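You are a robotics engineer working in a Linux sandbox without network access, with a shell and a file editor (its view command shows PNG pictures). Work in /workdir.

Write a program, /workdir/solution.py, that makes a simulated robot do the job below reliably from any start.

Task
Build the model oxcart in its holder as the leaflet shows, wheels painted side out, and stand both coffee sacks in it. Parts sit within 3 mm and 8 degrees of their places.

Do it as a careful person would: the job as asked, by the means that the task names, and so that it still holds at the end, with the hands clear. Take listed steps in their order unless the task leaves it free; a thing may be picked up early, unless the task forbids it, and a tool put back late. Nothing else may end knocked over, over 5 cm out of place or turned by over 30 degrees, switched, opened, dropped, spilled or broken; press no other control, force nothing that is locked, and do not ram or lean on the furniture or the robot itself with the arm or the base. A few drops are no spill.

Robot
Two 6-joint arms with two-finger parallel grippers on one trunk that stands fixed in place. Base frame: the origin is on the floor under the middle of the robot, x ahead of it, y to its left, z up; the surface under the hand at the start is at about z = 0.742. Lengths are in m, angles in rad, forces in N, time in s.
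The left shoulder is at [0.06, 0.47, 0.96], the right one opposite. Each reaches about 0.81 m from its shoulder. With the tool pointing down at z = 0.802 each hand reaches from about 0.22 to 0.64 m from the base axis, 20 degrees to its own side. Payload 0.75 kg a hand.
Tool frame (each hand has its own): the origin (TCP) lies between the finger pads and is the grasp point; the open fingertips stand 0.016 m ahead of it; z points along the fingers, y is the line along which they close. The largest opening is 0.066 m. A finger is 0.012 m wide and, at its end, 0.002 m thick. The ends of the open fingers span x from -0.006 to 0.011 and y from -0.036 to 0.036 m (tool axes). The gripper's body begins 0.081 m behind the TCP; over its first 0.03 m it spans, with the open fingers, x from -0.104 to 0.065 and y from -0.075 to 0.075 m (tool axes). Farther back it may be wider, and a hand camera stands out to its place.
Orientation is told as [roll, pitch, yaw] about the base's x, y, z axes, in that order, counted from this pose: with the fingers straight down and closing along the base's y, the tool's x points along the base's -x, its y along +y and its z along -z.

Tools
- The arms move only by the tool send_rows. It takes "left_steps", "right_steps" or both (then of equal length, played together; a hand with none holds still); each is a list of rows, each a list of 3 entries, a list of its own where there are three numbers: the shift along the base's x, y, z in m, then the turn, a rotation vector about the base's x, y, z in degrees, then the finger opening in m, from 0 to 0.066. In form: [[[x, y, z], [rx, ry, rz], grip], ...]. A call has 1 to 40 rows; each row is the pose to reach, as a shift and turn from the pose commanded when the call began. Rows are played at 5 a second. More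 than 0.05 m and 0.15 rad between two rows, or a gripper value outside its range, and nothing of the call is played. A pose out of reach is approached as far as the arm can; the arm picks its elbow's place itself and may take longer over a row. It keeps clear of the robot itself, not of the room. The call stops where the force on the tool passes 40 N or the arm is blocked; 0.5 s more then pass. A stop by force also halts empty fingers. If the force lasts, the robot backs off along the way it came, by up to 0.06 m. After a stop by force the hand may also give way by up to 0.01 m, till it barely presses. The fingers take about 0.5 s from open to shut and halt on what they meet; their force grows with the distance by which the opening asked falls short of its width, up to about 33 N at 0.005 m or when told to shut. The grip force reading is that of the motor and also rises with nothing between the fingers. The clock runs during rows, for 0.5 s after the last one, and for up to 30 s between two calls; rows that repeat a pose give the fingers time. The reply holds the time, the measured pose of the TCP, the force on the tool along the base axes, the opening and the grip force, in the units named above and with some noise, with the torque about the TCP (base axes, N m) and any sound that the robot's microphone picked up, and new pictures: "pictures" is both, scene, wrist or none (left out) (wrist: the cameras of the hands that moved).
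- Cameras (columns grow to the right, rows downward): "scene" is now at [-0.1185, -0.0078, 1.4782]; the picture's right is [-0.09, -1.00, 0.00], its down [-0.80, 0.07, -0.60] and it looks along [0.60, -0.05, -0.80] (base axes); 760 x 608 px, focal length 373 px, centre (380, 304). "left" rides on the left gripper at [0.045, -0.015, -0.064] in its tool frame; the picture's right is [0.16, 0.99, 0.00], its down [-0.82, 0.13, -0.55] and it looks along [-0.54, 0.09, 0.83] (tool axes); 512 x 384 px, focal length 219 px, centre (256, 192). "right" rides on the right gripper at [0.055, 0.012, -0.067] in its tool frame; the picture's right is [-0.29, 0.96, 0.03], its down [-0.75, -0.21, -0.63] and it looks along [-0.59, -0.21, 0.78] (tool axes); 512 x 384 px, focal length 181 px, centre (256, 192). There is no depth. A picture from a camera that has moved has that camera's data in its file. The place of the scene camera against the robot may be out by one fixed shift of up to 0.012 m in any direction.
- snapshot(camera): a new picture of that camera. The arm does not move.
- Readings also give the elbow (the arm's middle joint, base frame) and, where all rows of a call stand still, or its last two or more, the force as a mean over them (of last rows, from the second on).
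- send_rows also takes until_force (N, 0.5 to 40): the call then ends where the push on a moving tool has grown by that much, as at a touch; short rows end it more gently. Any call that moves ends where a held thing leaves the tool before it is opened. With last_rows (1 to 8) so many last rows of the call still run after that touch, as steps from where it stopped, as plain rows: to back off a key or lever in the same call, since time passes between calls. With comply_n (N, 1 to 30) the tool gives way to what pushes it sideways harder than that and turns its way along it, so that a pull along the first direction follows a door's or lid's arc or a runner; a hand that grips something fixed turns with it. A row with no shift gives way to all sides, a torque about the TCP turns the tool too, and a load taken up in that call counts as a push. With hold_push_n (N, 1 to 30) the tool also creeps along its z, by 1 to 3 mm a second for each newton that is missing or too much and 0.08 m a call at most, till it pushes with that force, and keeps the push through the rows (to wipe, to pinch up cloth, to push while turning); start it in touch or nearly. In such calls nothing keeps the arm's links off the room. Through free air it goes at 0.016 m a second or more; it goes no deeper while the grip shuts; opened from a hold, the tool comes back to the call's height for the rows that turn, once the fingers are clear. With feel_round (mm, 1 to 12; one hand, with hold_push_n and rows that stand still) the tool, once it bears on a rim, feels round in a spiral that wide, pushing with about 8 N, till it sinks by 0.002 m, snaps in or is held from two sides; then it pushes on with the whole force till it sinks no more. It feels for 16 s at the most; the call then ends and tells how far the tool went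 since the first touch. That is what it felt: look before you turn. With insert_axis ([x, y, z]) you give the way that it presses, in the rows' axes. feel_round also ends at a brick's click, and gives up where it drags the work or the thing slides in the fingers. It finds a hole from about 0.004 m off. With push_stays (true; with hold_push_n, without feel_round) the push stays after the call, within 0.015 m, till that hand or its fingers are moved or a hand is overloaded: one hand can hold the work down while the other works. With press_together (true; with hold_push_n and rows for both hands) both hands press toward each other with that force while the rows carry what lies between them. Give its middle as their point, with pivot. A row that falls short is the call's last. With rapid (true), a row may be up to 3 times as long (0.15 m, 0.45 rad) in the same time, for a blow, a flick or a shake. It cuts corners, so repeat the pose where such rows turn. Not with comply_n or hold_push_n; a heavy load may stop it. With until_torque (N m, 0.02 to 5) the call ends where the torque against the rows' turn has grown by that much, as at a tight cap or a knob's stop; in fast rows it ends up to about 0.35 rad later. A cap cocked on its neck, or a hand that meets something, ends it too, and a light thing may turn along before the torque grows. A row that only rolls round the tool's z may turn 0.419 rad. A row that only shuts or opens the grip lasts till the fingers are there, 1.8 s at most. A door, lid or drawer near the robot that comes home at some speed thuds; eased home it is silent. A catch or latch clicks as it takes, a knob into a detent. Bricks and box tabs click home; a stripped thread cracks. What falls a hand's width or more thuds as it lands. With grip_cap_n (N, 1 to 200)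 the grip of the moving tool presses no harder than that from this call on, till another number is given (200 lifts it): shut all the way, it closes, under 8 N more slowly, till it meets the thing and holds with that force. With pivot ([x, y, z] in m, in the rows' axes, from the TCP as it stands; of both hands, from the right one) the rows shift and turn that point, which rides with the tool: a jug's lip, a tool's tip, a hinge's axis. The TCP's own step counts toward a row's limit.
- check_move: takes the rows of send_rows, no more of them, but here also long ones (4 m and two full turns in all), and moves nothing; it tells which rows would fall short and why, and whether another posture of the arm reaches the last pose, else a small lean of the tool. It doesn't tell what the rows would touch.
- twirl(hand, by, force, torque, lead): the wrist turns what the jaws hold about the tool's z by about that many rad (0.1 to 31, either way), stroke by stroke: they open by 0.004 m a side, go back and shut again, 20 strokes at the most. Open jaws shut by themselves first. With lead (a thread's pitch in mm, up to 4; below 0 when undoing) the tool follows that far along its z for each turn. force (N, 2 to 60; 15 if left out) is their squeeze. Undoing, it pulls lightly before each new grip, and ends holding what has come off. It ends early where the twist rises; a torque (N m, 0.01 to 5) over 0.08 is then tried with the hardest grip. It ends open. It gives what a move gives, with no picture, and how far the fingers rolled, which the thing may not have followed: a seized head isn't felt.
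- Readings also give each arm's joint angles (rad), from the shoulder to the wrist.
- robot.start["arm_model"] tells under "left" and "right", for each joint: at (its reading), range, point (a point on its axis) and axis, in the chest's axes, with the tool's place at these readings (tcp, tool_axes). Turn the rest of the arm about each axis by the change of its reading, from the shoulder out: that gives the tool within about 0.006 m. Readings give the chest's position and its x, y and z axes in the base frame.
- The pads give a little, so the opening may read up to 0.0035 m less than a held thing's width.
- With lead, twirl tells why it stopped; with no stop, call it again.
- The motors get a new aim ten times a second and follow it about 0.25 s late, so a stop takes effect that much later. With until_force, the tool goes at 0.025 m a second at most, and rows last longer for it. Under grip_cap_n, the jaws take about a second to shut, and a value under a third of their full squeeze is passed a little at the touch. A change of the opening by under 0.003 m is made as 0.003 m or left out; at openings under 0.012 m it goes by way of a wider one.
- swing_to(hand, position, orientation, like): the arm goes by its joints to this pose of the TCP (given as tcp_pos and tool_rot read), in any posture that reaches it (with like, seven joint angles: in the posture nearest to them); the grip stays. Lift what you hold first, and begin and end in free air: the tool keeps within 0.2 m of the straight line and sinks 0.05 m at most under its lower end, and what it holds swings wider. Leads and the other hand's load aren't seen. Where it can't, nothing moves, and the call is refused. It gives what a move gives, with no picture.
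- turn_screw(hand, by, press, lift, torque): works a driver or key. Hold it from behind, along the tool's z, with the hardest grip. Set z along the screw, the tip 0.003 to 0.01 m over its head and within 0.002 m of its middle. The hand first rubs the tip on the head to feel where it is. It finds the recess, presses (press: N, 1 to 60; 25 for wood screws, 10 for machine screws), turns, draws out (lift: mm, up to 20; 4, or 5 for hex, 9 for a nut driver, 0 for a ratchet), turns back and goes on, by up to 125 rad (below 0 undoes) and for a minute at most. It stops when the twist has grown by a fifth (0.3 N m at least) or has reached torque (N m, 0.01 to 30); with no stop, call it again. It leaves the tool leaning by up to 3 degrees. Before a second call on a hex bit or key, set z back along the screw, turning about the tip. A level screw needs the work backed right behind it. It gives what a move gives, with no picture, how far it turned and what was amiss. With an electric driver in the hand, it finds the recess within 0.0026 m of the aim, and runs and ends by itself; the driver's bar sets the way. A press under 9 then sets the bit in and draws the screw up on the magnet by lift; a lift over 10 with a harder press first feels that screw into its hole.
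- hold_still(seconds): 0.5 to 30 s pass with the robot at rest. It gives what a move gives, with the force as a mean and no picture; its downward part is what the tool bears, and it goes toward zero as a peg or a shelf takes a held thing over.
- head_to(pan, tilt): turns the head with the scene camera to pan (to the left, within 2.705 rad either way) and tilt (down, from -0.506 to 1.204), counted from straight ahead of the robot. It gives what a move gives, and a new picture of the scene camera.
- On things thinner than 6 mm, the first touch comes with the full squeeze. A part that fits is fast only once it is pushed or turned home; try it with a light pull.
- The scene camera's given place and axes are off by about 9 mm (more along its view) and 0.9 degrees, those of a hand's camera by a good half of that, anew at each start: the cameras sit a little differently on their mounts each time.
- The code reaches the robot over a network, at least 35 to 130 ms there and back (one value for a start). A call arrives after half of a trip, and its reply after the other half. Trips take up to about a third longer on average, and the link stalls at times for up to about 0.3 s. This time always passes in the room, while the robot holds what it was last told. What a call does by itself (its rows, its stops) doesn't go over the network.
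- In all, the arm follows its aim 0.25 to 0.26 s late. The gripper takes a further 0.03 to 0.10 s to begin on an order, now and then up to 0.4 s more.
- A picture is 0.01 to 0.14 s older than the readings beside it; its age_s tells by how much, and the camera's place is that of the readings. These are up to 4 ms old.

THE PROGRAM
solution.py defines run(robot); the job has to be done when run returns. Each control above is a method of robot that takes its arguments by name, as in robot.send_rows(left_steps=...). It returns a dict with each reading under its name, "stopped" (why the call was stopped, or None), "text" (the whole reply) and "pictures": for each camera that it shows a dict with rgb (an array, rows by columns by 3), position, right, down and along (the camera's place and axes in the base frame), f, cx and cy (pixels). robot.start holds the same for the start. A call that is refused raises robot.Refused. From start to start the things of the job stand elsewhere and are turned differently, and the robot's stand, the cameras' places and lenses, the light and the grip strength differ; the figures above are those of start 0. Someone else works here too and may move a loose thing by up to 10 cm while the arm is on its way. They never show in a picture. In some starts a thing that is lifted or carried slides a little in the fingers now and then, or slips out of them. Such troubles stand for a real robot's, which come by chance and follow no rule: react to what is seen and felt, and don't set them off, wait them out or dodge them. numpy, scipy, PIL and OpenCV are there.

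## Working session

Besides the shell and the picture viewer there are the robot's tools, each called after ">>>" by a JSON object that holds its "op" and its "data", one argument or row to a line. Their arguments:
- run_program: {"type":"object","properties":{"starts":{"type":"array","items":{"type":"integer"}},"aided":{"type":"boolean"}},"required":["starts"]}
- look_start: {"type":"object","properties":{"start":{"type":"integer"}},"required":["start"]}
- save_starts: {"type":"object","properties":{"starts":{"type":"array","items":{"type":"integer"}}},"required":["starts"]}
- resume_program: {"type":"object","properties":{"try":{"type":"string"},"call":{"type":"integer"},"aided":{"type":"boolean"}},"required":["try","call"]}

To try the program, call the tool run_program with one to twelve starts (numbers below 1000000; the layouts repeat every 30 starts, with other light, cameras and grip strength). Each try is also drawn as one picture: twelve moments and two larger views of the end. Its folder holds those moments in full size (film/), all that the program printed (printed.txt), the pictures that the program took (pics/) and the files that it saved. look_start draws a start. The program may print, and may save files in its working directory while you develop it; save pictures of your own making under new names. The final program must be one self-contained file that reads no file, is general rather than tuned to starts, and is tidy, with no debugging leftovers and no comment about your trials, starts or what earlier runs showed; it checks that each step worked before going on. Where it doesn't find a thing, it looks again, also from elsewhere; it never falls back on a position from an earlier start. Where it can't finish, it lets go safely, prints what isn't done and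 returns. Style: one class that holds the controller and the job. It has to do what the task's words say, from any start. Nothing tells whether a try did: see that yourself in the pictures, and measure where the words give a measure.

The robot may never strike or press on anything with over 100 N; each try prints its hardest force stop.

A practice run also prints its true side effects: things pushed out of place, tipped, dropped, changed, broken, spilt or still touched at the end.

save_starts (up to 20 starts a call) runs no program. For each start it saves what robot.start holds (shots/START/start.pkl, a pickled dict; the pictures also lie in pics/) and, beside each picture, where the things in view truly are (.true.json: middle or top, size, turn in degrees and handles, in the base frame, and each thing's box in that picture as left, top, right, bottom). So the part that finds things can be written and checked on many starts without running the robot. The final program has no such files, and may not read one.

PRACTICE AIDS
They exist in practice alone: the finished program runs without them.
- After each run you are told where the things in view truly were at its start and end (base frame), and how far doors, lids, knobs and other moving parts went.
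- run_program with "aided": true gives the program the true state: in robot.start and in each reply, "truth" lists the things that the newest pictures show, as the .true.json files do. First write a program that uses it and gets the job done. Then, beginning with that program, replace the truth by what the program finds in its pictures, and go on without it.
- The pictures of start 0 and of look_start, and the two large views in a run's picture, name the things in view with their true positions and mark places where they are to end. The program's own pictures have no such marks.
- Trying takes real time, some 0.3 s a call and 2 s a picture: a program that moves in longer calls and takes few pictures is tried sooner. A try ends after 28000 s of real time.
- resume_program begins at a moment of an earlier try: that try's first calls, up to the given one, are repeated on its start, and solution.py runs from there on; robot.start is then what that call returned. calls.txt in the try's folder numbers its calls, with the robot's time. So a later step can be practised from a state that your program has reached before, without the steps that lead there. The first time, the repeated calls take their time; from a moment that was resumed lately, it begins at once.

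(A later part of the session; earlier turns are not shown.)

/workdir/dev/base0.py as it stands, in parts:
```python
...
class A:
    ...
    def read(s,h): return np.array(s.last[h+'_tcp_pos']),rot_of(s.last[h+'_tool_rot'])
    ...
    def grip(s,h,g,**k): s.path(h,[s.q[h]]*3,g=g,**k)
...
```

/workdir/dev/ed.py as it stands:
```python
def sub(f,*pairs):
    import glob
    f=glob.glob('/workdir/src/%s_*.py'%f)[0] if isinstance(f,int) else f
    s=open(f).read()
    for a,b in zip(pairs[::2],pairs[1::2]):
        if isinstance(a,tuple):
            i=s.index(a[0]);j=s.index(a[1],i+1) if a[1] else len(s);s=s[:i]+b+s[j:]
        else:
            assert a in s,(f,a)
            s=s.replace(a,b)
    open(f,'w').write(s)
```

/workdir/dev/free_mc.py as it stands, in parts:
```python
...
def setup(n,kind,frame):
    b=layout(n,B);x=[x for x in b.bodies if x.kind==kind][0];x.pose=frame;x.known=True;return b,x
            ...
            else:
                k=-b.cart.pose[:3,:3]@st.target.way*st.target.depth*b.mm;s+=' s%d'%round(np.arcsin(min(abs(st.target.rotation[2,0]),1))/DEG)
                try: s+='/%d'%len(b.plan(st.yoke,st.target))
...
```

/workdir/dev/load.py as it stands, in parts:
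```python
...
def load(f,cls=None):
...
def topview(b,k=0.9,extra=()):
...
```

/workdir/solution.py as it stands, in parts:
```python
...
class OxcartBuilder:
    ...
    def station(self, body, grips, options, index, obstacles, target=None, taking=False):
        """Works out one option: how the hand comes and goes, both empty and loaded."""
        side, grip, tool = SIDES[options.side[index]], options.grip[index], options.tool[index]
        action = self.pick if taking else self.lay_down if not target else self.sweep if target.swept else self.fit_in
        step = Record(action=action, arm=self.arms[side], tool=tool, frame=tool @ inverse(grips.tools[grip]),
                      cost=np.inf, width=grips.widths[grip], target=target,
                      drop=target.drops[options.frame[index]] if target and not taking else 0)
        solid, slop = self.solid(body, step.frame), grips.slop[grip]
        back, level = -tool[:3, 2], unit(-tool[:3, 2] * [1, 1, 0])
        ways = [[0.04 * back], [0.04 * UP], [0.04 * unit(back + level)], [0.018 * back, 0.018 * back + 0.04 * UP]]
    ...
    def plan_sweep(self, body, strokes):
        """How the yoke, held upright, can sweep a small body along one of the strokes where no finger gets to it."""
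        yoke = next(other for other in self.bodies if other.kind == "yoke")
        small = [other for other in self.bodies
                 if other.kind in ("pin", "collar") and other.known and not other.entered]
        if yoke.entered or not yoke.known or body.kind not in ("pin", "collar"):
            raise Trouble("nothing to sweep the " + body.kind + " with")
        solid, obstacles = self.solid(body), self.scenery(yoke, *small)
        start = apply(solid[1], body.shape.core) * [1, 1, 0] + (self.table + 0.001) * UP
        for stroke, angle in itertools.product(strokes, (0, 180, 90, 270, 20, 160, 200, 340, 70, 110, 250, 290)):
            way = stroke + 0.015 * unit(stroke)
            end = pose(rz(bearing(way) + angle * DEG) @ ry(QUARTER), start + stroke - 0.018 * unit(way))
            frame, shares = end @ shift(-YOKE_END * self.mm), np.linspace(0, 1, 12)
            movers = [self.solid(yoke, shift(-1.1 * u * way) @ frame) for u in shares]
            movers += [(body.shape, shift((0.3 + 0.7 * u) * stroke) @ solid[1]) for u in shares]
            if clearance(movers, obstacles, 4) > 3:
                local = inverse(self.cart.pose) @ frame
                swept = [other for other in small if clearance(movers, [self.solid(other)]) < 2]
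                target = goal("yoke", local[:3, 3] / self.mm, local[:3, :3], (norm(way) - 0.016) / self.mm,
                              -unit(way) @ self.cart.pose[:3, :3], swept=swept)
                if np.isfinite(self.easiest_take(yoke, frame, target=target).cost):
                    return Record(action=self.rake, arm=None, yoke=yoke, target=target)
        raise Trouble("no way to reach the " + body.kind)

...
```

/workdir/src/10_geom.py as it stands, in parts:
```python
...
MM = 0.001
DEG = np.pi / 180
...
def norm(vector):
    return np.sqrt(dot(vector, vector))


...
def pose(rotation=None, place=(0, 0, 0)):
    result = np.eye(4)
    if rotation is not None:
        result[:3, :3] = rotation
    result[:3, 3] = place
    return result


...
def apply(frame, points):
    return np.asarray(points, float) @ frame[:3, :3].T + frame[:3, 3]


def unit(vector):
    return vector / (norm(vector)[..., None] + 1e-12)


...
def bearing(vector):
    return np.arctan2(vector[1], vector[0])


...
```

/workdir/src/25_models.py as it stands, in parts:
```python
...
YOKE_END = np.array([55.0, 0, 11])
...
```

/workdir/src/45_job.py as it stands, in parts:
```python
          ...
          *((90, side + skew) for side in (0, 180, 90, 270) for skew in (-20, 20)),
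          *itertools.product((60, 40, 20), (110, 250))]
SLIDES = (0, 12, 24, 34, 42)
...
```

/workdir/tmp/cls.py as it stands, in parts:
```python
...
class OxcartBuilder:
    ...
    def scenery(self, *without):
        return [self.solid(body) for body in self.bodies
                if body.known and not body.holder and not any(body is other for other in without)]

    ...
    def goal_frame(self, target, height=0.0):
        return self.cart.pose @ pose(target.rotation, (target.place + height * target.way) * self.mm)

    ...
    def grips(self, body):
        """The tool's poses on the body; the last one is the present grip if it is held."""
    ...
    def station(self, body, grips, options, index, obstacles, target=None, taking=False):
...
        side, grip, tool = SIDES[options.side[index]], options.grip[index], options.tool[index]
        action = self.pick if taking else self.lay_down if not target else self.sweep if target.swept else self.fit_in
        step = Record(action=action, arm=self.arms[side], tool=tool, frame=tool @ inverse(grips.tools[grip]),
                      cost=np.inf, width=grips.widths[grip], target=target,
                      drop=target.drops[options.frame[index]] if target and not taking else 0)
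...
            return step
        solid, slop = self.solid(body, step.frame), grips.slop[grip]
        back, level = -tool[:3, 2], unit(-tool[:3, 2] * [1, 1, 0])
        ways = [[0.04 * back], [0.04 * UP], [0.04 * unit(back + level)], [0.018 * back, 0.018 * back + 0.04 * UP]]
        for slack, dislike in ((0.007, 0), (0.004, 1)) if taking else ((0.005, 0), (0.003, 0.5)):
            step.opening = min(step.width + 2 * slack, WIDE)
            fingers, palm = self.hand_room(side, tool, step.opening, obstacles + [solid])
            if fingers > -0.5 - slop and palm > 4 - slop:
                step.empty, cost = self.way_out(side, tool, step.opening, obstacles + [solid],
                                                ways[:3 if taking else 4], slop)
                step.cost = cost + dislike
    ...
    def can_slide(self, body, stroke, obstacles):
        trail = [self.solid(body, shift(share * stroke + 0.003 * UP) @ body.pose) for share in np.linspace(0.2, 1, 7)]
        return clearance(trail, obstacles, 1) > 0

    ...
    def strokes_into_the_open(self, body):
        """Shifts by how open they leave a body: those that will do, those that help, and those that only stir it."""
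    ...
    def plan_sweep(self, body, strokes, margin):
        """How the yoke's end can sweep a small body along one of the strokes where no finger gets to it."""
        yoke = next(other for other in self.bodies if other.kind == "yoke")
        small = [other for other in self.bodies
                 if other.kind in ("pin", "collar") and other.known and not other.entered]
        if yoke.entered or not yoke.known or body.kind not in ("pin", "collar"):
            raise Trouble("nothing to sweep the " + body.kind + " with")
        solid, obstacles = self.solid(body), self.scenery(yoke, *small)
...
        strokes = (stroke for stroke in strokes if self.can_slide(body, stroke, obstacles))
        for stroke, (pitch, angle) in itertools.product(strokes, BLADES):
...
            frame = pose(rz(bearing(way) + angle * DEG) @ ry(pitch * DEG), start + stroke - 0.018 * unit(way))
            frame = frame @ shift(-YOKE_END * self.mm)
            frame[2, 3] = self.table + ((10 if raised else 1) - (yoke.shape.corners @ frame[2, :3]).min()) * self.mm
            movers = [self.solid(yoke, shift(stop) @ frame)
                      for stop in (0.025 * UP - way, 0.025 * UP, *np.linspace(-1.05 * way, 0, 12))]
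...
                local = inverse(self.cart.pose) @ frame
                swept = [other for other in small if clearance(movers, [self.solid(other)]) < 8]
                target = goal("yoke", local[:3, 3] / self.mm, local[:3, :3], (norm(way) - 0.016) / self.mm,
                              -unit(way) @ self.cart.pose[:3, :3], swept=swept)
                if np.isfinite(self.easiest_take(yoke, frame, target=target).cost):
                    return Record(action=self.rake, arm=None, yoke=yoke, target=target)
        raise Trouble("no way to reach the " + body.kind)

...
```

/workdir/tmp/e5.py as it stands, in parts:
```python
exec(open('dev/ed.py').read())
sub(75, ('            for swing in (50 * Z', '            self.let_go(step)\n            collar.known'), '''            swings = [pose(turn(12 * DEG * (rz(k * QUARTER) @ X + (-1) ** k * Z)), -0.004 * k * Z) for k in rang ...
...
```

```bash
cd /workdir && pkill -f free_mc; sort -n tmp/mc1a.txt tmp/mc1b.txt | grep -v "[0-9]  OK" | awk '$1>151'; python - <<'E'
exec(open('dev/ed.py').read())
sub(70,"""        solid, slop = self.solid(body, step.frame), grips.slop[grip]
""","""        if target and target.swept and grips.costs[grip] > 1:
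            return step
        solid, slop = self.solid(body, step.frame), grips.slop[grip]
""","""        start = apply(solid[1], body.shape.core)
        raised = apply(solid[1], body.shape.corners)[:, 2].min() > self.table + 0.004
""","""        start, corners = apply(solid[1], body.shape.core), apply(solid[1], body.shape.corners)
        raised = corners[:, 2].min() > self.table + 0.004
""","""            way = stroke + 0.015 * unit(stroke)
""","""            way = stroke + (((start - corners) @ unit(stroke)).max() + (2 * margin - 6) * MM) * unit(stroke)
""",'''"""Works out one option: how the hand comes and goes, both empty and loaded."""''','''"""Works out one option: how the hand comes and goes, both empty and loaded. Sweeping takes a plain grip."""''')
E
export OPENBLAS_NUM_THREADS=1; (python dev/free_mc.py run "[14,27,58,64,65,72,76,77,99,2]" > tmp/mc2a.txt 2>&1 & python dev/free_mc.py run "[93,95,125,130,165,195,82,90,123]" > tmp/mc2b.txt 2>&1; wait); sort -n tmp/mc2a.txt tmp/mc2b.txt
```

```text
152 22 pin [130. -91.] 713  FAIL 30
155 23 collar [-20. -55.] 636  d(110,-80) OK 6
157 23 collar [ 37. -66.] 682  s20/4(109,180) OK 68
158 23 collar [97. 54.] 653  d(110,140) OK 4
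160 24 pin [107. -14.] 680  s90/3(109,-120) OK 6
162 24 pin [114. -15.] 689  s90/3(109,-120) OK 6
165 24 collar [64. 55.] 691  s40/4!(109,160) OK 22
166 25 collar [ 40. -59.] 606  d(110,-80) OK 13
169 25 collar [ 137. -108.] 689  s90/4(109,-160) OK 12
170 25 pin [58.  9.] 584  FAIL 53
171 25 pin [-4. 15.] 533  FAIL 22
172 25 collar [ 87. -61.] 642  d(70,-120) OK 11
174 26 pin [73. 47.] 717  s40/noyoke!(69,160) s40/noyoke(69,160) OK 120
175 26 pin [125. -97.] 728  s90/3(109,180) s60/noyoke(109,-140) OK 46
176 26 collar [117.  93.] 728  s90/noyoke(109,180) OK 35
177 26 collar [ 31. -66.] 670  s40/3(109,180) OK 22
178 26 pin [73. 30.] 730  FAIL 14
180 26 pin [60. 77.] 693  s90/2(109,140) OK 10
181 26 collar [ 57. 108.] 672  d(70,160) OK 5
182 27 pin [42. 70.] 671  s60/noyoke(44,160) OK 42
183 27 collar [ 45. -59.] 624  d(70,-80) OK 7
187 27 collar [ 97. -46.] 672  d(110,-100) OK 3
188 27 collar [79. 23.] 703  s60/noyoke!(109,-80) OK 56
189 27 pin [-63. -20.] 568  FAIL 118
190 28 pin [16. 75.] 656  s40/2(109,180) OK 27
193 28 collar [-72. -11.] 563  d(110,-140) OK 10
195 29 pin [ 72. -66.] 690  s90/3(69,180) s40/3!(109,180) OK 38
196 29 collar [112.  17.] 716  s90/2(69,120) d(25,-160) OK 21
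198 29 collar [110.  89.] 672  s90/2(109,180) s60/2(69,120) OK 22
199 29 pin [116.  82.] 690  s90/2(109,180) s40/2(109,180) OK 24
2 0 pin [-74.  16.] 609  s20/2!(10,-120) s20/2!(30,180) FAIL 172
14 2 pin [117. -56.] 712  s90/4(60,-120) OK 12
27 3 pin [149. -66.] 707  d(45,-60) s90/3(61,-100) s90/3(101,-80) OK 14
58 8 collar [ 63. -22.] 573  s40/noyoke!(98,-100) OK 16
64 9 collar [111. -39.] 722  s90/4(105,-100) OK 5
65 9 pin [ 15. -64.] 626  s20/3(115,-160) OK 15
72 10 pin [135. -21.] 710  s90/4(120,-100) OK 8
76 11 pin [130.  79.] 734  s90/2(114,80) OK 1
77 11 collar [49. 75.] 667  s40/4(105,180) OK 11
82 12 pin [-74.  15.] 521  d!(25,-140) d!(25,140) OK 140
90 13 pin [-87.  -4.] 567  s20/2!(10,160) OK 55
93 14 pin [ 73. -66.] 690  s90/4(61,180) s40/3!(95,-160) OK 33
95 14 collar [ 88. -26.] 729  s90/2(21,-100) s90/3!(100,-80) OK 43
99 14 collar [36. 55.] 645  s40/2(21,180) FAIL 49
123 17 pin [-70.  -1.] 630  FAIL 63
125 17 pin [133.  87.] 720  s90/2(43,-160) s90/2(61,180) s40/4(60,160) OK 25
130 18 pin [143. -39.] 703  s90/4(100,-140) OK 7
165 24 collar [64. 55.] 691  s60/4(40,160) s40/4!(99,140) OK 36
195 29 pin [ 72. -66.] 690  s90/3(62,180) s40/3!(96,180) OK 28
```

```bash
cd /workdir && python - <<'E'
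exec(open('dev/ed.py').read())
sub(45,"*itertools.product((60, 40, 20), (110, 250))]","*itertools.product((60, 40, 20), (110, 250)), (15, 0)]")
sub('dev/free_mc.py',"k=-b.cart.pose[:3,:3]@st.target.way*st.target.depth*b.mm;","u=-b.cart.pose[:3,:3]@st.target.way;k=u*((apply(b.goal_frame(st.target),YOKE_END*b.mm)-apply(b.solid(x)[1],x.shape.core))@u+.018);")
E
export OPENBLAS_NUM_THREADS=1; (python dev/free_mc.py run "[2,189,82,25]" > tmp/mc2a.txt 2>&1 & python dev/free_mc.py run "[123,152,178,22,90]" > tmp/mc2b.txt 2>&1; wait); sort -n tmp/mc2a.txt tmp/mc2b.txt; cat > tmp/a5.py <<'E'
import sys;II=list(map(int,sys.argv[1:]));sys.argv[1]='x'
exec(open('/workdir/dev/free_mc.py').read())
H=pickle.load(open(F,'rb'));ims=[]
for I in II:
    n,kind,f,l=H[I];b,x=setup(n,kind,f)
    ims.append(topview(b,0.8,[b.solid(x)]))
    S=b.strokes_into_the_open(x);print('here',b.tried[1])
    for s in S[:2]: print([(int(norm(k)*1e3),int(round(bearing(k)/DEG))) for k in s if b.can_slide(x,k,b.scenery(x))],len(s))
cv2.imwrite('tmp/m.png',np.hstack(ims))
E
python tmp/a5.py 99 152
```

```text
2 0 pin [-74.  16.] 609  s20/2!(25,-120) s20/2!(25,180) OK 124
22 3 pin [-72. -18.] 535  d!(110,-40) OK 33
25 3 pin [-182.   -5.] 456  FAIL 73
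82 12 pin [-74.  15.] 521  s15/2!(25,-120) s20/2!(25,180) OK 112
90 13 pin [-87.  -4.] 567  s20/2!(25,160) OK 56
123 17 pin [-70.  -1.] 630  FAIL 71
152 22 pin [130. -91.] 713  FAIL 20
178 26 pin [73. 30.] 730  FAIL 10
189 27 pin [-63. -20.] 568  FAIL 76
here 3.823031985161733
[(110, 160)] 1
[(110, 180), (45, 140), (69, 120), (70, 140), (110, 80), (110, 140), (45, 160), (70, 160), (44, 120), (70, 100), (70, 80), (25, 40), (25, 160), (44, 60), (70, 180), (110, 20), (45, 180), (25, 140), (25, 180), (44, 40), (44, 100), (45, 20), (45, 80), (25, 60), (45, 0)] 37
here 1.3616824713343054
[] 0
[(110, -80), (110, -160), (110, 180), (25, -140), (69, -80), (25, -120), (44, -100), (44, -80), (24, -100), (25, -80), (25, 160), (70, -60), (44, -60), (25, 140), (25, -60), (25, -40), (110, -60)] 35
```

View /workdir/tmp/m.png

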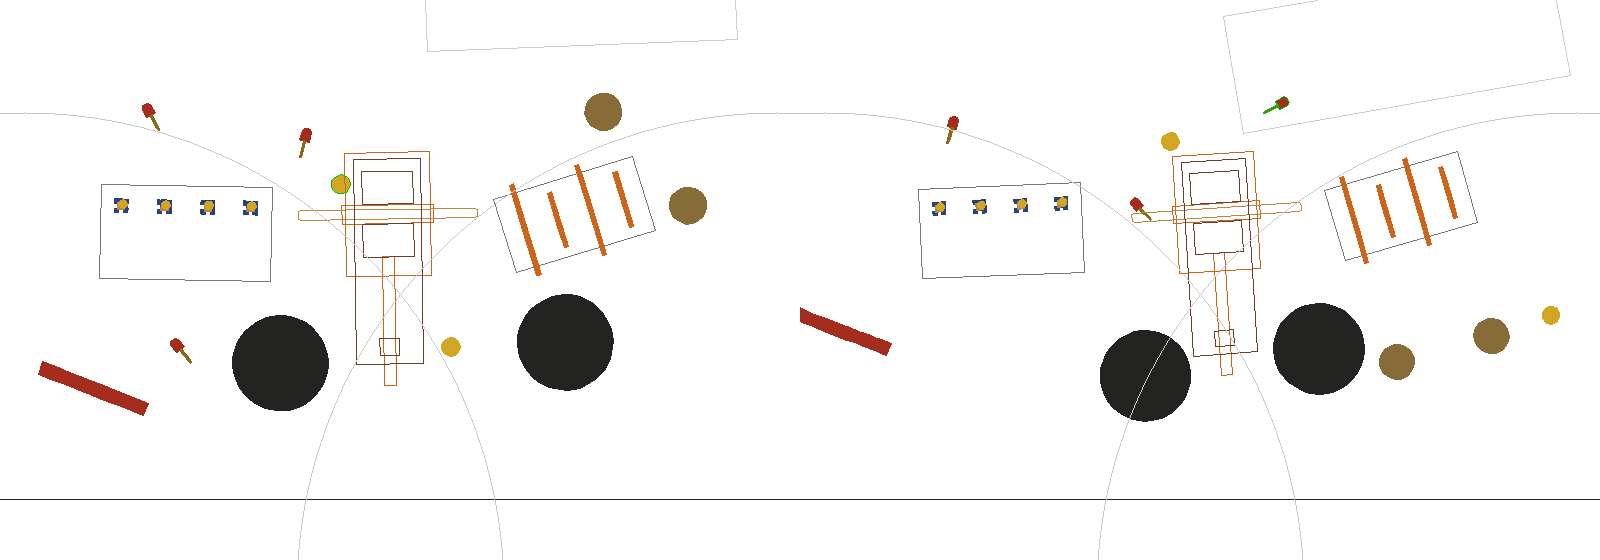

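```bash
cd /workdir && ls && cat dev/mk.sh && wc -l src/* && diff -rq src src_bak8
```

```text
dev
old
pics
runs
shots
solution.py
src
src_bak1
src_bak2
src_bak3
src_bak4
src_bak5
src_bak6
src_bak7
src_bak8
start0
tmp
#!/bin/sh
cd /workdir
if [ -z "$1" ]; then cat src/*.py | grep -v '# DEV$' > solution.py; else cat src/*.py dev/debug.py dev/t_$1.py > solution.py; fi
python -c "import ast;ast.parse(open('solution.py').read())"
    99 src/10_geom.py
   125 src/20_solids.py
    88 src/25_models.py
   251 src/30_vision.py
    66 src/40_kin.py
   102 src/45_job.py
   283 src/50_class.py
   296 src/60_see.py
   211 src/65_find.py
   431 src/70_plan.py
   390 src/75_act.py
   187 src/80_work.py
     3 src/90_run.py
  2532 total
Files src/20_solids.py and src_bak8/20_solids.py differ
Files src/25_models.py and src_bak8/25_models.py differ
Files src/45_job.py and src_bak8/45_job.py differ
Files src/70_plan.py and src_bak8/70_plan.py differ
Files src/80_work.py and src_bak8/80_work.py differ
```

```bash
cd /workdir && sed -n 1,60p dev/fake.py && grep -n "strokes_into_the_open" src/*
```

```text
# offline dry run of the job with a kinematic robot and blind looks
exec(open('/workdir/dev/load.py').read())
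exec(compile(open('/workdir/dev/debug.py').read(),'/workdir/dev/debug.py','exec'))
class R:
    class Refused(Exception): pass
    def __init__(s,start): s.start=start;s.r=dict(start)
    def send_rows(s,**k):
        for h in SIDES:
            if h+'_steps' in k:
                a,b_,g=k[h+'_steps'][-1];arm=B.arms[h];q=joints_for(h,nudged(links(h,arm.aim)[2],np.r_[a,np.radians(b_)]),False)
                assert np.isfinite(q).all(),'aim out of range'
                q=q-np.choose(arm.way,lead(q))
                s.r[h+'_joint angles']=np.insert(q*READING_SIGNS[h],2,0);s.r[h+'_finger_gap']=g or max(arm.width-.001,0);s.r[h+'_tcp_pos']=links(h,q)[2][:3,3];s.r['clock']+=.5+.2*len(k[h+'_steps'])
        return dict(s.r,stopped=None)
    snapshot=swing_to=hold_still=send_rows
class F(Dev):
    def look(s,*a,**k): return True
    def find_in_hand(s,*a): return True
    def has_risen(s,*a): return False
    def examine(s,b,*a): return Record(frame=b.pose)
    def fit(s,v,d,*a): return [Record(frame=d[0][0].pose,backing=1)]
    def seek(s,x):
        x.known=x.pose is not None
        if not x.known: raise Trouble('lost')
    def snap(s,c): return s.latest.get(c)
    def best_views(s,v,b): return v
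    def showing(s,v,b): return 1
    def play(s,arm,aims):
        if arm.held: CARRY.extend(apply(links(arm.side,q+s.tuning[OFFSETS[arm.side]])[2]@arm.held.pose,arm.held.shape.middle*s.mm) for q in aims)
        super().play(arm,aims)
    def hand_over(s,*a): print('h',end='');super().hand_over(*a)
os.makedirs('/workdir/tmp/fake',exist_ok=True);os.chdir('/workdir/tmp/fake')
for n in map(int,sys.argv[1:]):
    CARRY=[];B=layout(n,F);st={'clock':0}
    for h,a in B.arms.items(): st.update({h+'_joint angles':np.insert(a.read*READING_SIGNS[h],2,0),h+'_finger_gap':WIDE,h+'_tcp_pos':links(h,a.read)[2][:3,3]})
    ROBOT=B.robot=Counted(R(st));t=time.time();print(n,[x.kind for x in B.bodies if not x.known],end=': ');LIMIT=6
    os.system(f'rm -rf /workdir/tmp/fake/{n}');os.makedirs(f'/workdir/tmp/fake/{n}');os.chdir(f'/workdir/tmp/fake/{n}')
    for a in B.arms.values(): B.park(a)
    try: B.clear_the_site();B.build()
    except SystemError as e: print(e,end='')
    C=np.array(CARRY);o=(C[:,:2]@B.tabletop[:,:2].T+B.tabletop[:,2])[:,B.tabletop[:,0]<-.6].max(1);print('| rows',len(C),'out',[int((o>k).sum()) for k in (-.04,0,.03)],'high',int((C[:,2]>B.table+.22).sum()),end=' ')
    print(ROBOT.n,round(ROBOT.clock),round(time.time()-t),flush=True)
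src/70_plan.py:311:    def strokes_into_the_open(self, body):
src/70_plan.py:358:        choices = self.strokes_into_the_open(body)[:2 + at_any_rate]
```

```bash
cd /workdir && dev/mk.sh && grep -c DEV solution.py; awk 'length>120' solution.py | wc -l; wc solution.py; sed -n 255,431p src/70_plan.py
```

```text
0
0
  2518  16361 140904 solution.py

    def rough_room(self, tools, gap, obstacles, far=15.0):
        """About how much room in mm the hand has at each of many poses."""
        hand = fingers_at(np.eye(4), gap) + [(SHAPES["palm"], scaled(np.eye(4)))]
        probes = np.vstack([apply(matrix, np.r_[shape.corners, shape.probes[::12]]) for shape, matrix in hand])
        points = probes @ tools[:, :3, :3].transpose(0, 2, 1) + tools[:, None, :3, 3]
        room = np.minimum((points[..., 2] - self.table) / MM, far)
        for shape, matrix in obstacles:
            local = apply(np.linalg.inv(matrix), points)
            near = (np.abs(local - shape.middle) < shape.half + far).all(axis=-1)
            room[near] = np.minimum(room[near], distance_to(shape, local[near]))
        return room[:, probes[:, 2] < 0].min(axis=1)

    def touches(self, tools, stroke, obstacles, margin):
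        """Yields the arms and tool poses from which the shut hand can make a stroke, those with most room first."""
        found = []
        for side in SIDES:
            cost = sum(strain(joints_for(side, shift(way) @ tools)) / 2 for way in (0, stroke))
            cost += 2 * np.maximum(-tools[:, 2, 0], 0)
            index = np.flatnonzero(np.isfinite(cost))[:1000]
            rooms = np.minimum(*(self.rough_room(shift(way) @ tools[index], 0, obstacles) for way in (0, stroke)))
            found += [(cost[k] - room, side, k) for k, room in zip(index, rooms) if room > margin]
        for _, side, k in sorted(found)[:100]:
            if all(min(self.hand_room(side, shift(way) @ tools[k], 0, obstacles)) > margin for way in (0, stroke)):
                yield self.arms[side], tools[k]

    def can_slide(self, body, stroke, obstacles):
        trail = [self.solid(body, shift(share * stroke + 0.003 * UP) @ body.pose) for share in np.linspace(0.2, 1, 7)]
        return clearance(trail, obstacles, 1) > 0

    def plan_drag(self, body, strokes, margin):
        """How the shut fingers can draw a body over the table by one of the strokes, the earlier the better."""
        group = [body] + self.carried(body)
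        solid, obstacles, others = self.solid(body), self.scenery(body), self.scenery(*group)
        points = apply(solid[1], body.shape.core + np.outer((0, 50, -50) if body.kind == "yoke" else 0, X))
        points[:, 2] = apply(solid[1], body.shape.corners)[:, 2].min() + (0.011 if body.shape.radius > 40 else 0.003)
        hooked = body.kind == "collar" and abs(body.pose[2, 2]) > 0.9
        points[:, 2] += 0.002 * hooked
        angles = self.rng.uniform([-np.pi, 0.35 * hooked, -np.pi], [np.pi, 1, np.pi], (20000, 3))
        axes = np.array([pose(aim(heading, lean ** 0.6, roll)) for heading, lean, roll in angles]) @ shift(-FINGER_ENDS)
        for stroke, point in itertools.product(strokes, points):
            if not self.can_slide(body, stroke, others):
                continue
            behind = 0 if hooked else 0.207 - 0.2 * free_way([solid], point - 0.2 * unit(stroke), [point])[0]
            tools = shift(point - behind * unit(stroke)) @ axes
            for arm, tool in itertools.islice(self.touches(tools, stroke, others, margin), 12):
                for _ in range(0 if hooked else 20):
                    if clearance(fingers_at(tool, 0), [self.solid(other) for other in group], 4) < 3:
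                        tool = shift(-0.003 * unit(stroke)) @ tool
                ways = [[0.008 * UP, 0.008 * UP + 0.03 * way] for way in (UP, -tool[:3, 2], unit(stroke))]
                empty = self.way_out(arm.side, tool, 0, obstacles, ways, 1.5)[0]
                if empty and self.way_out(arm.side, tool, 0, others, [[stroke, *(stroke + empty)]], 1.5)[0]:
                    return Record(action=self.drag, arm=arm, tool=tool, frame=body.pose, stroke=stroke, empty=empty,
                                  cost=0)
        raise Trouble("no way to reach the " + body.kind)

    def strokes_into_the_open(self, body):
        """Shifts by how open they leave a body: those that will do, those that help, and those that only stir it."""
        strokes = np.array([rz(angle * DEG) @ [length, 0, 0]
                            for length in (0.11, 0.07, 0.045, 0.025) for angle in range(0, 360, 20)])
        core, obstacles = apply(self.solid(body)[1], body.shape.core), self.scenery(body)
        axes = [pose(aim(heading * DEG, lean * DEG)) for heading in range(0, 360, 15) for lean in (5, 20, 30, 40, 50)]

        def openness(point):
            tools = shift(point) @ axes @ shift(-FINGER_TIPS)
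            tools = tools[np.isfinite([joints_for(side, tools) for side in SIDES]).any(axis=(0, 2))]
            return sum(np.exp((clearance(fingers_at(tool, 0.03), obstacles, room) if room > -4 else room) / 4)
                       for tool, room in zip(tools, self.rough_room(tools, 0.03, obstacles, 10)))

        merits = np.array([openness(core + stroke) * self.rng.uniform(1, 1.3) for stroke in strokes])
        self.tried = merits, openness(core)  # DEV
        strokes, merits = strokes[np.argsort(-merits)], -np.sort(-merits)
        return np.split(strokes, np.searchsorted(-merits, -openness(core) * np.array([2, 1.3, 0.3]) - [60, 0, 0]))[:3]

    def plan_sweep(self, body, strokes, margin):
        """How the yoke's end can sweep a small body along one of the strokes where no finger gets to it."""
        yoke = next(other for other in self.bodies if other.kind == "yoke")
        small = [other for other in self.bodies
                 if other.kind in ("pin", "collar") and other.known and not other.entered]
        if yoke.entered or not yoke.known or body.kind not in ("pin", "collar"):
            raise Trouble("nothing to sweep the " + body.kind + " with")
        solid, obstacles = self.solid(body), self.scenery(yoke, *small)
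        start, corners = apply(solid[1], body.shape.core), apply(solid[1], body.shape.corners)
        raised = corners[:, 2].min() > self.table + 0.004
        strokes = (stroke for stroke in strokes if self.can_slide(body, stroke, obstacles))
        for stroke, (pitch, angle) in itertools.product(strokes, BLADES):
            way = stroke + (((start - corners) @ unit(stroke)).max() + (2 * margin - 6) * MM) * unit(stroke)
            frame = pose(rz(bearing(way) + angle * DEG) @ ry(pitch * DEG), start + stroke - 0.018 * unit(way))
            frame = frame @ shift(-YOKE_END * self.mm)
            frame[2, 3] = self.table + ((10 if raised else 1) - (yoke.shape.corners @ frame[2, :3]).min()) * self.mm
            movers = [self.solid(yoke, shift(stop) @ frame)
                      for stop in (0.025 * UP - way, 0.025 * UP, *np.linspace(-1.05 * way, 0, 12))]
            if all(clearance([mover], obstacles, 4) > margin for mover in movers):
                local = inverse(self.cart.pose) @ frame
                swept = [other for other in small if clearance(movers, [self.solid(other)]) < 8]
                target = goal("yoke", local[:3, 3] / self.mm, local[:3, :3], (norm(way) - 0.016) / self.mm,
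                              -unit(way) @ self.cart.pose[:3, :3], swept=swept)
                if np.isfinite(self.easiest_take(yoke, frame, target=target).cost):
                    return Record(action=self.rake, arm=None, yoke=yoke, target=target)
        raise Trouble("no way to reach the " + body.kind)

    def plan_freeing(self, body, at_any_rate):
        """How to get a body out into the open, or at any rate into another pose."""
        choices = self.strokes_into_the_open(body)[:2 + at_any_rate]
        means = (self.plan_drag, 2), (self.plan_sweep, 3), (self.plan_sweep, 0), (self.plan_drag, -0.5)
        for strokes, (planner, margin) in itertools.product(choices, means):
            with contextlib.suppress(Trouble):
                return planner(body, strokes, margin)
        raise Trouble("no way to reach the " + body.kind)

    def hindrance(self, body, target):
        """The loose thing beside the target but for which the body could be brought there, if there is one."""
        way = [self.solid(body, self.goal_frame(target, height)) for height in (0, target.depth + 10)]
        loose = [other for other in self.bodies if other.kind in LIES and other.known
                 and other is not body and not (other.entered or other.stocked)]
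        gaps = [clearance(way, [self.solid(other)], 60) for other in loose]
        for other in (loose[index] for index in np.argsort(gaps) if gaps[index] < 50):
            group = [other] + self.carried(other)
            for member in group:
                member.known = False
            try:
                self.plan(body, target)
                return other
            except Trouble:
                continue
            finally:
                for member in group:
                    member.known = True
        return None

    def strokes_aside(self, stand):
        """Short shifts that take a stand away from the growing cart but leave it about where it stood."""
        if stand.origin is None:
            stand.origin = self.middle(stand)
        solids, ghosts = [self.solid(body) for body in [stand] + self.carried(stand)], self.ghosts()
        strokes = [rz(bearing(stand.pose[:, 0]) + (face + skew) * DEG) @ [length, 0, 0]
                   for length in (0.028, 0.014) for face in range(0, 360, 90) for skew in (-20, 0, 20)]
        strokes = [stroke for stroke in strokes if norm(self.middle(stand) + stroke - stand.origin) < 0.043]
        gains = np.array([clearance([(shape, shift(stroke) @ matrix) for shape, matrix in solids], ghosts, 80)
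                          for stroke in strokes]) - clearance(solids, ghosts, 80)
        return [strokes[index] + IDLE_STROKE * unit(strokes[index]) for index in np.argsort(-gains) if gains[index] > 4]

    def easiest_take(self, body, frame, ghosts=(), target=None):
        """The best of the plainest ways to take the body at this pose."""
        grips, obstacles, best = self.grips(body), [*self.scenery(body), *ghosts], Record(cost=np.inf)
        options = self.options(body, grips, [frame])
        costs = self.taking_cost(options)
        for index in np.argsort(costs)[:200 if target else 40]:
            if costs[index] < best.cost:
                step = self.station(body, grips, options, index, obstacles, target, True)
                step.cost += costs[index]
                best = step if step.cost < best.cost else best
        return best

    def choose_part(self, target):
        """The free part for the target that leaves the best ones for the like targets."""
        targets = [target] + [other for other in LEAFLET
                              if other.kind == target.kind and other is not target and not self.part_at(other)]
        bodies = [body for body in self.bodies if body.kind == target.kind and not body.home]
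        costs = np.full((len(targets), len(bodies)), 60.0)
        for row, other in zip(costs, targets):
            choices = self.choices(bodies[0], other)
            hold = self.prospects(choices)[0][2]
            for number, body in enumerate(bodies):
                if body.known:
                    first = self.options(body, choices.grips, [self.where(body)])
                    row[number] = (self.taking_cost(first) + hold[first.side, first.grip]).min(initial=60)
        begun = np.array([bool(body.holder) or body.entered is target for body in bodies])
        costs[0] = 1.01 * costs[0] + [8 * body.setbacks for body in bodies] - 99 * begun
        costs[0] += [20 * bool(body.stocked and np.isinf(self.easiest_take(body, body.pose).cost)) for body in bodies]
        return bodies[min(itertools.permutations(range(len(bodies))), key=lambda order: costs[:, order].trace())[0]]

    def will_be_shut_in(self, body):
        """Whether the growing cart would hit the body or make it hard to take."""
        ghosts = self.ghosts()
        return (clearance([self.solid(body)], ghosts) < 12
                or not self.easiest_take(body, body.pose, ghosts).cost < self.easiest_take(body, body.pose).cost + 1.5)
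```

```bash
cd /workdir && cat src/80_work.py src/90_run.py
```

```text
    # ------------------------------------------------------------ the job

    def recover(self, step):
        """After a step has gone wrong: backs out of it and finds out what the hands still hold, and how."""
        for arm in self.arms.values():
            if arm.held:
                self.set_grip(arm, 0)
                if arm.gap < 0.001:
                    arm.held.known = False
                    self.detach(arm)
        if step and step.arm:
            arm, ways = step.arm, step.loaded if step.arm.held and hasattr(step, "loaded") else step.empty
            gone = (self.tool(arm) - step.tool)[:3, 3]
            if gone @ unit(ways[0]) < norm(ways[0]) and norm(gone) < 0.1:
                self.withdraw(arm, np.array(ways) - (gone @ unit(ways[0])) * unit(ways[0]))
        for arm in self.arms.values():
            if arm.held:
                arm.width = arm.gap + 0.001
                self.find_in_hand(arm.held, [self.snap(side) for side in SIDES])

    def lockers(self, body):
        """The parts that have been put on after the body and hold it fast."""
        return [other for other in self.bodies
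                if other.entered and any(LEAFLET[number] is body.entered for number in other.entered.locks)]

    def next_step(self, body, target, aside):
        """The next step toward the target, and the body that it handles."""
        if body.entered is target and not (body.holder or body.pressed):
            before, beside, turned = self.offset(body, target)
            step = self.easiest_take(body, self.matched(body.kind, self.goal_frame(target), body.pose), target=target)
            short = before < target.catch and beside < (before if target.way[2] else target.leeway)
            if short and turned < 10 and np.isfinite(step.cost):
                step.action = self.press_home
                return body, step
        for other in self.lockers(body):
            return other, self.plan(other, other.entered)[0]
        try:
            return body, self.plan(body, target, aside)[0]
        except Trouble:
            if body.holder:
                self.put_away(body)
                raise
            other = self.hindrance(body, target)
            if other and other.kind in SEATS:
                return other, self.plan_drag(other, self.strokes_aside(other), 1)
            if other or not (body.entered or body.stocked):
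                return other or body, self.plan_freeing(other or body, body.setbacks > 0)
            raise

    def bring(self, body, target, aside=False):
        """Takes the body to its place, or only aside, one checked step at a time; stops at the third trouble."""
        troubles = 0
        for _ in range(16):
            step = None
            try:
                for arm in self.arms.values():
                    if arm.held and arm.held is not body:
                        self.put_away(arm.held)
                if not body.known:
                    self.seek(body)
                handled, step = self.next_step(body, target, aside)
                step.action(handled, step)
                if body.home or step.action == (self.lay_down if aside else self.sweep):
                    return True
            except (Trouble, ValueError) as trouble:
                print(f"Setback: {trouble}.")
                self.trouble = trouble  # DEV
                with contextlib.suppress(Trouble):
                    self.recover(step)
                troubles += 1
                body.mishaps += [step.tool] if step and step.arm else []
                if troubles == 3 or target.locks and step and step.action == self.fit_in:
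                    break
        return False

    def set_aside(self, body):
        target = next(target for target in LEAFLET if target.kind == body.kind)
        if not self.bring(body, target, aside=True):
            body.setbacks += 1
            self.bring(body, target, aside=True)

    def rake(self, body, step):
        """Sweeps a body into the open with the yoke, and lays the yoke down again."""
        done = self.bring(step.yoke, step.target)
        if step.yoke.holder:
            self.set_aside(step.yoke)
        if not done:
            raise Trouble(f"the yoke doesn't get to the {body.kind}")
        for other in step.target.swept:
            other.known = False
        for other in step.target.swept:
            self.seek(other)

    def prepare(self):
        for arm in self.arms.values():
            self.park(arm)
        self.reset_aims()
        self.take_stock(self.calibrate())

    def find_missing(self):
        for body in self.bodies:
            if not (body.known or body.setbacks):
                try:
                    self.seek(body)
                except Trouble:
                    body.setbacks += 1

    def clear_the_site(self):
        """Moves the parts aside that the growing cart would shut in."""
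        self.find_missing()
        for body in self.bodies:
            loose = body.kind in ("pin", "collar", "yoke", "sack") and body.known and not body.home
            if loose and self.will_be_shut_in(body):
                self.set_aside(body)

    def review(self, bodies):
        """Looks fitted bodies over; those that have come out, or stand off and aren't locked, are to be done again.

        A wheel that has crept outward is to be pushed back with its collar.
        """
        places = np.array([self.middle(body) for body in bodies])
        views = self.views_of(places.mean(axis=0), 0.15 + norm(places.std(axis=0)), bodies if len(bodies) < 3 else ())
        for body in bodies:
            with contextlib.suppress(Trouble):
                self.inspect(body, views)
        for body in [body for body in bodies if body.known and not body.home]:
            if self.lockers(body) and body.kind != "collar":
                print(f"A {body.kind} seems to stand a little off its place.")
                body.home, body.pose = body.entered, self.matched(body.kind, self.goal_frame(body.entered), body.pose)
                for other in self.lockers(body):
                    other.home = None if other.kind == "collar" and not other.pressed else other.home

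    def undone(self):
        return [target for target in LEAFLET if not self.part_at(target)]

    def regroup(self, body, target):
        """After a part has not come home: makes sure of it and of the parts that it was to join."""
        body.setbacks += 1
        with contextlib.suppress(Trouble):
            if body.holder and body.setbacks % 3 == 0:
                self.put_away(body)
            if not body.holder:
                self.seek(body)
        with contextlib.suppress(Trouble):
            if target.locks:
                self.review([self.part_at(LEAFLET[number]) for number in target.locks])

    def build(self):
        """Does the leaflet's steps in their order."""
        setbacks = []
        while self.undone() and len(setbacks) < 24:
            self.find_missing()
            target = self.undone()[0]
            body = self.choose_part(target)
            if not self.bring(body, target):
                self.regroup(body, target)
            elif self.undone():
                continue
            else:
                self.review([self.part_at(other) for other in LEAFLET])
            setbacks.append(target)
            if sum(other is target for other in setbacks) == 8 or body.setbacks > 2 and not body.known:
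                break

    def finish(self):
        """Lets go of what is held, draws the hands clear and tells what isn't done."""
        for arm in self.arms.values():
            with contextlib.suppress(Trouble):
                if arm.held:
                    self.put_away(arm.held)
        for arm in self.arms.values():
            with contextlib.suppress(Trouble):
                self.make_way(arm)
        missing = ", ".join(target.kind for target in self.undone())
        print(f"Not done: {missing}." if missing else "The oxcart is built.")

    def work(self):
        try:
            self.prepare()
            self.clear_the_site()
            self.build()
        except (Trouble, ValueError) as trouble:
            print(f"Stopped: {trouble}.")
        finally:
            self.finish()


def run(robot):
    OxcartBuilder(robot).work()
```

```bash
cd /workdir && (OPENBLAS_NUM_THREADS=1 timeout 560 python dev/fake.py 4 15 16 > tmp/fk1.txt 2>&1 & OPENBLAS_NUM_THREADS=1 timeout 560 python dev/fake.py 28 29 25 > tmp/fk2.txt 2>&1; wait); cut -c1-300 tmp/fk1.txt tmp/fk2.txt | tail -40
```

```text
4 []: co~ pi~ wh (drag)wh co co pi pi po hpo po po si si en en yo pi sa sa | rows 1446 out [138, 0, 0] high 72 420 1166 68
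15 []: co~ pi~ pi~ pi~ wh (drag)wh co co pi pi po po po po si si en en yo pi sa sa | rows 1629 out [49, 0, 0] high 51 434 1227 94
16 []: co~ pi~ wh (drag)wh co co pi pi po po hpo po si si en en yo pi sa sa | rows 1643 out [42, 0, 0] high 42 449 1260 73
28 []: co~ co~ wh (drag)wh co co pi pi po hhhpo po po si si en en yo pi sa sa | rows 1609 out [101, 0, 0] high 166 441 1247 72
29 []: (drag)co~ co~ pi~ (drag)wh wh co co pi pi po po po po si si en en yo pi sa sa | rows 1681 out [178, 2, 0] high 174 434 1254 111
25 []: (drag)co~ pi~ pi~ wh wh co co pi pi po po po po hsi si en en yo pi sa sa | rows 1608 out [95, 0, 0] high 81 431 1216 92
```

```bash
cd /workdir && dev/mk.sh && cp solution.py tmp/final_v3.py && grep -c DEV solution.py; md5sum solution.py
```

```text
0
b29890d4290cc0a262a4b638b2467613  solution.py
```

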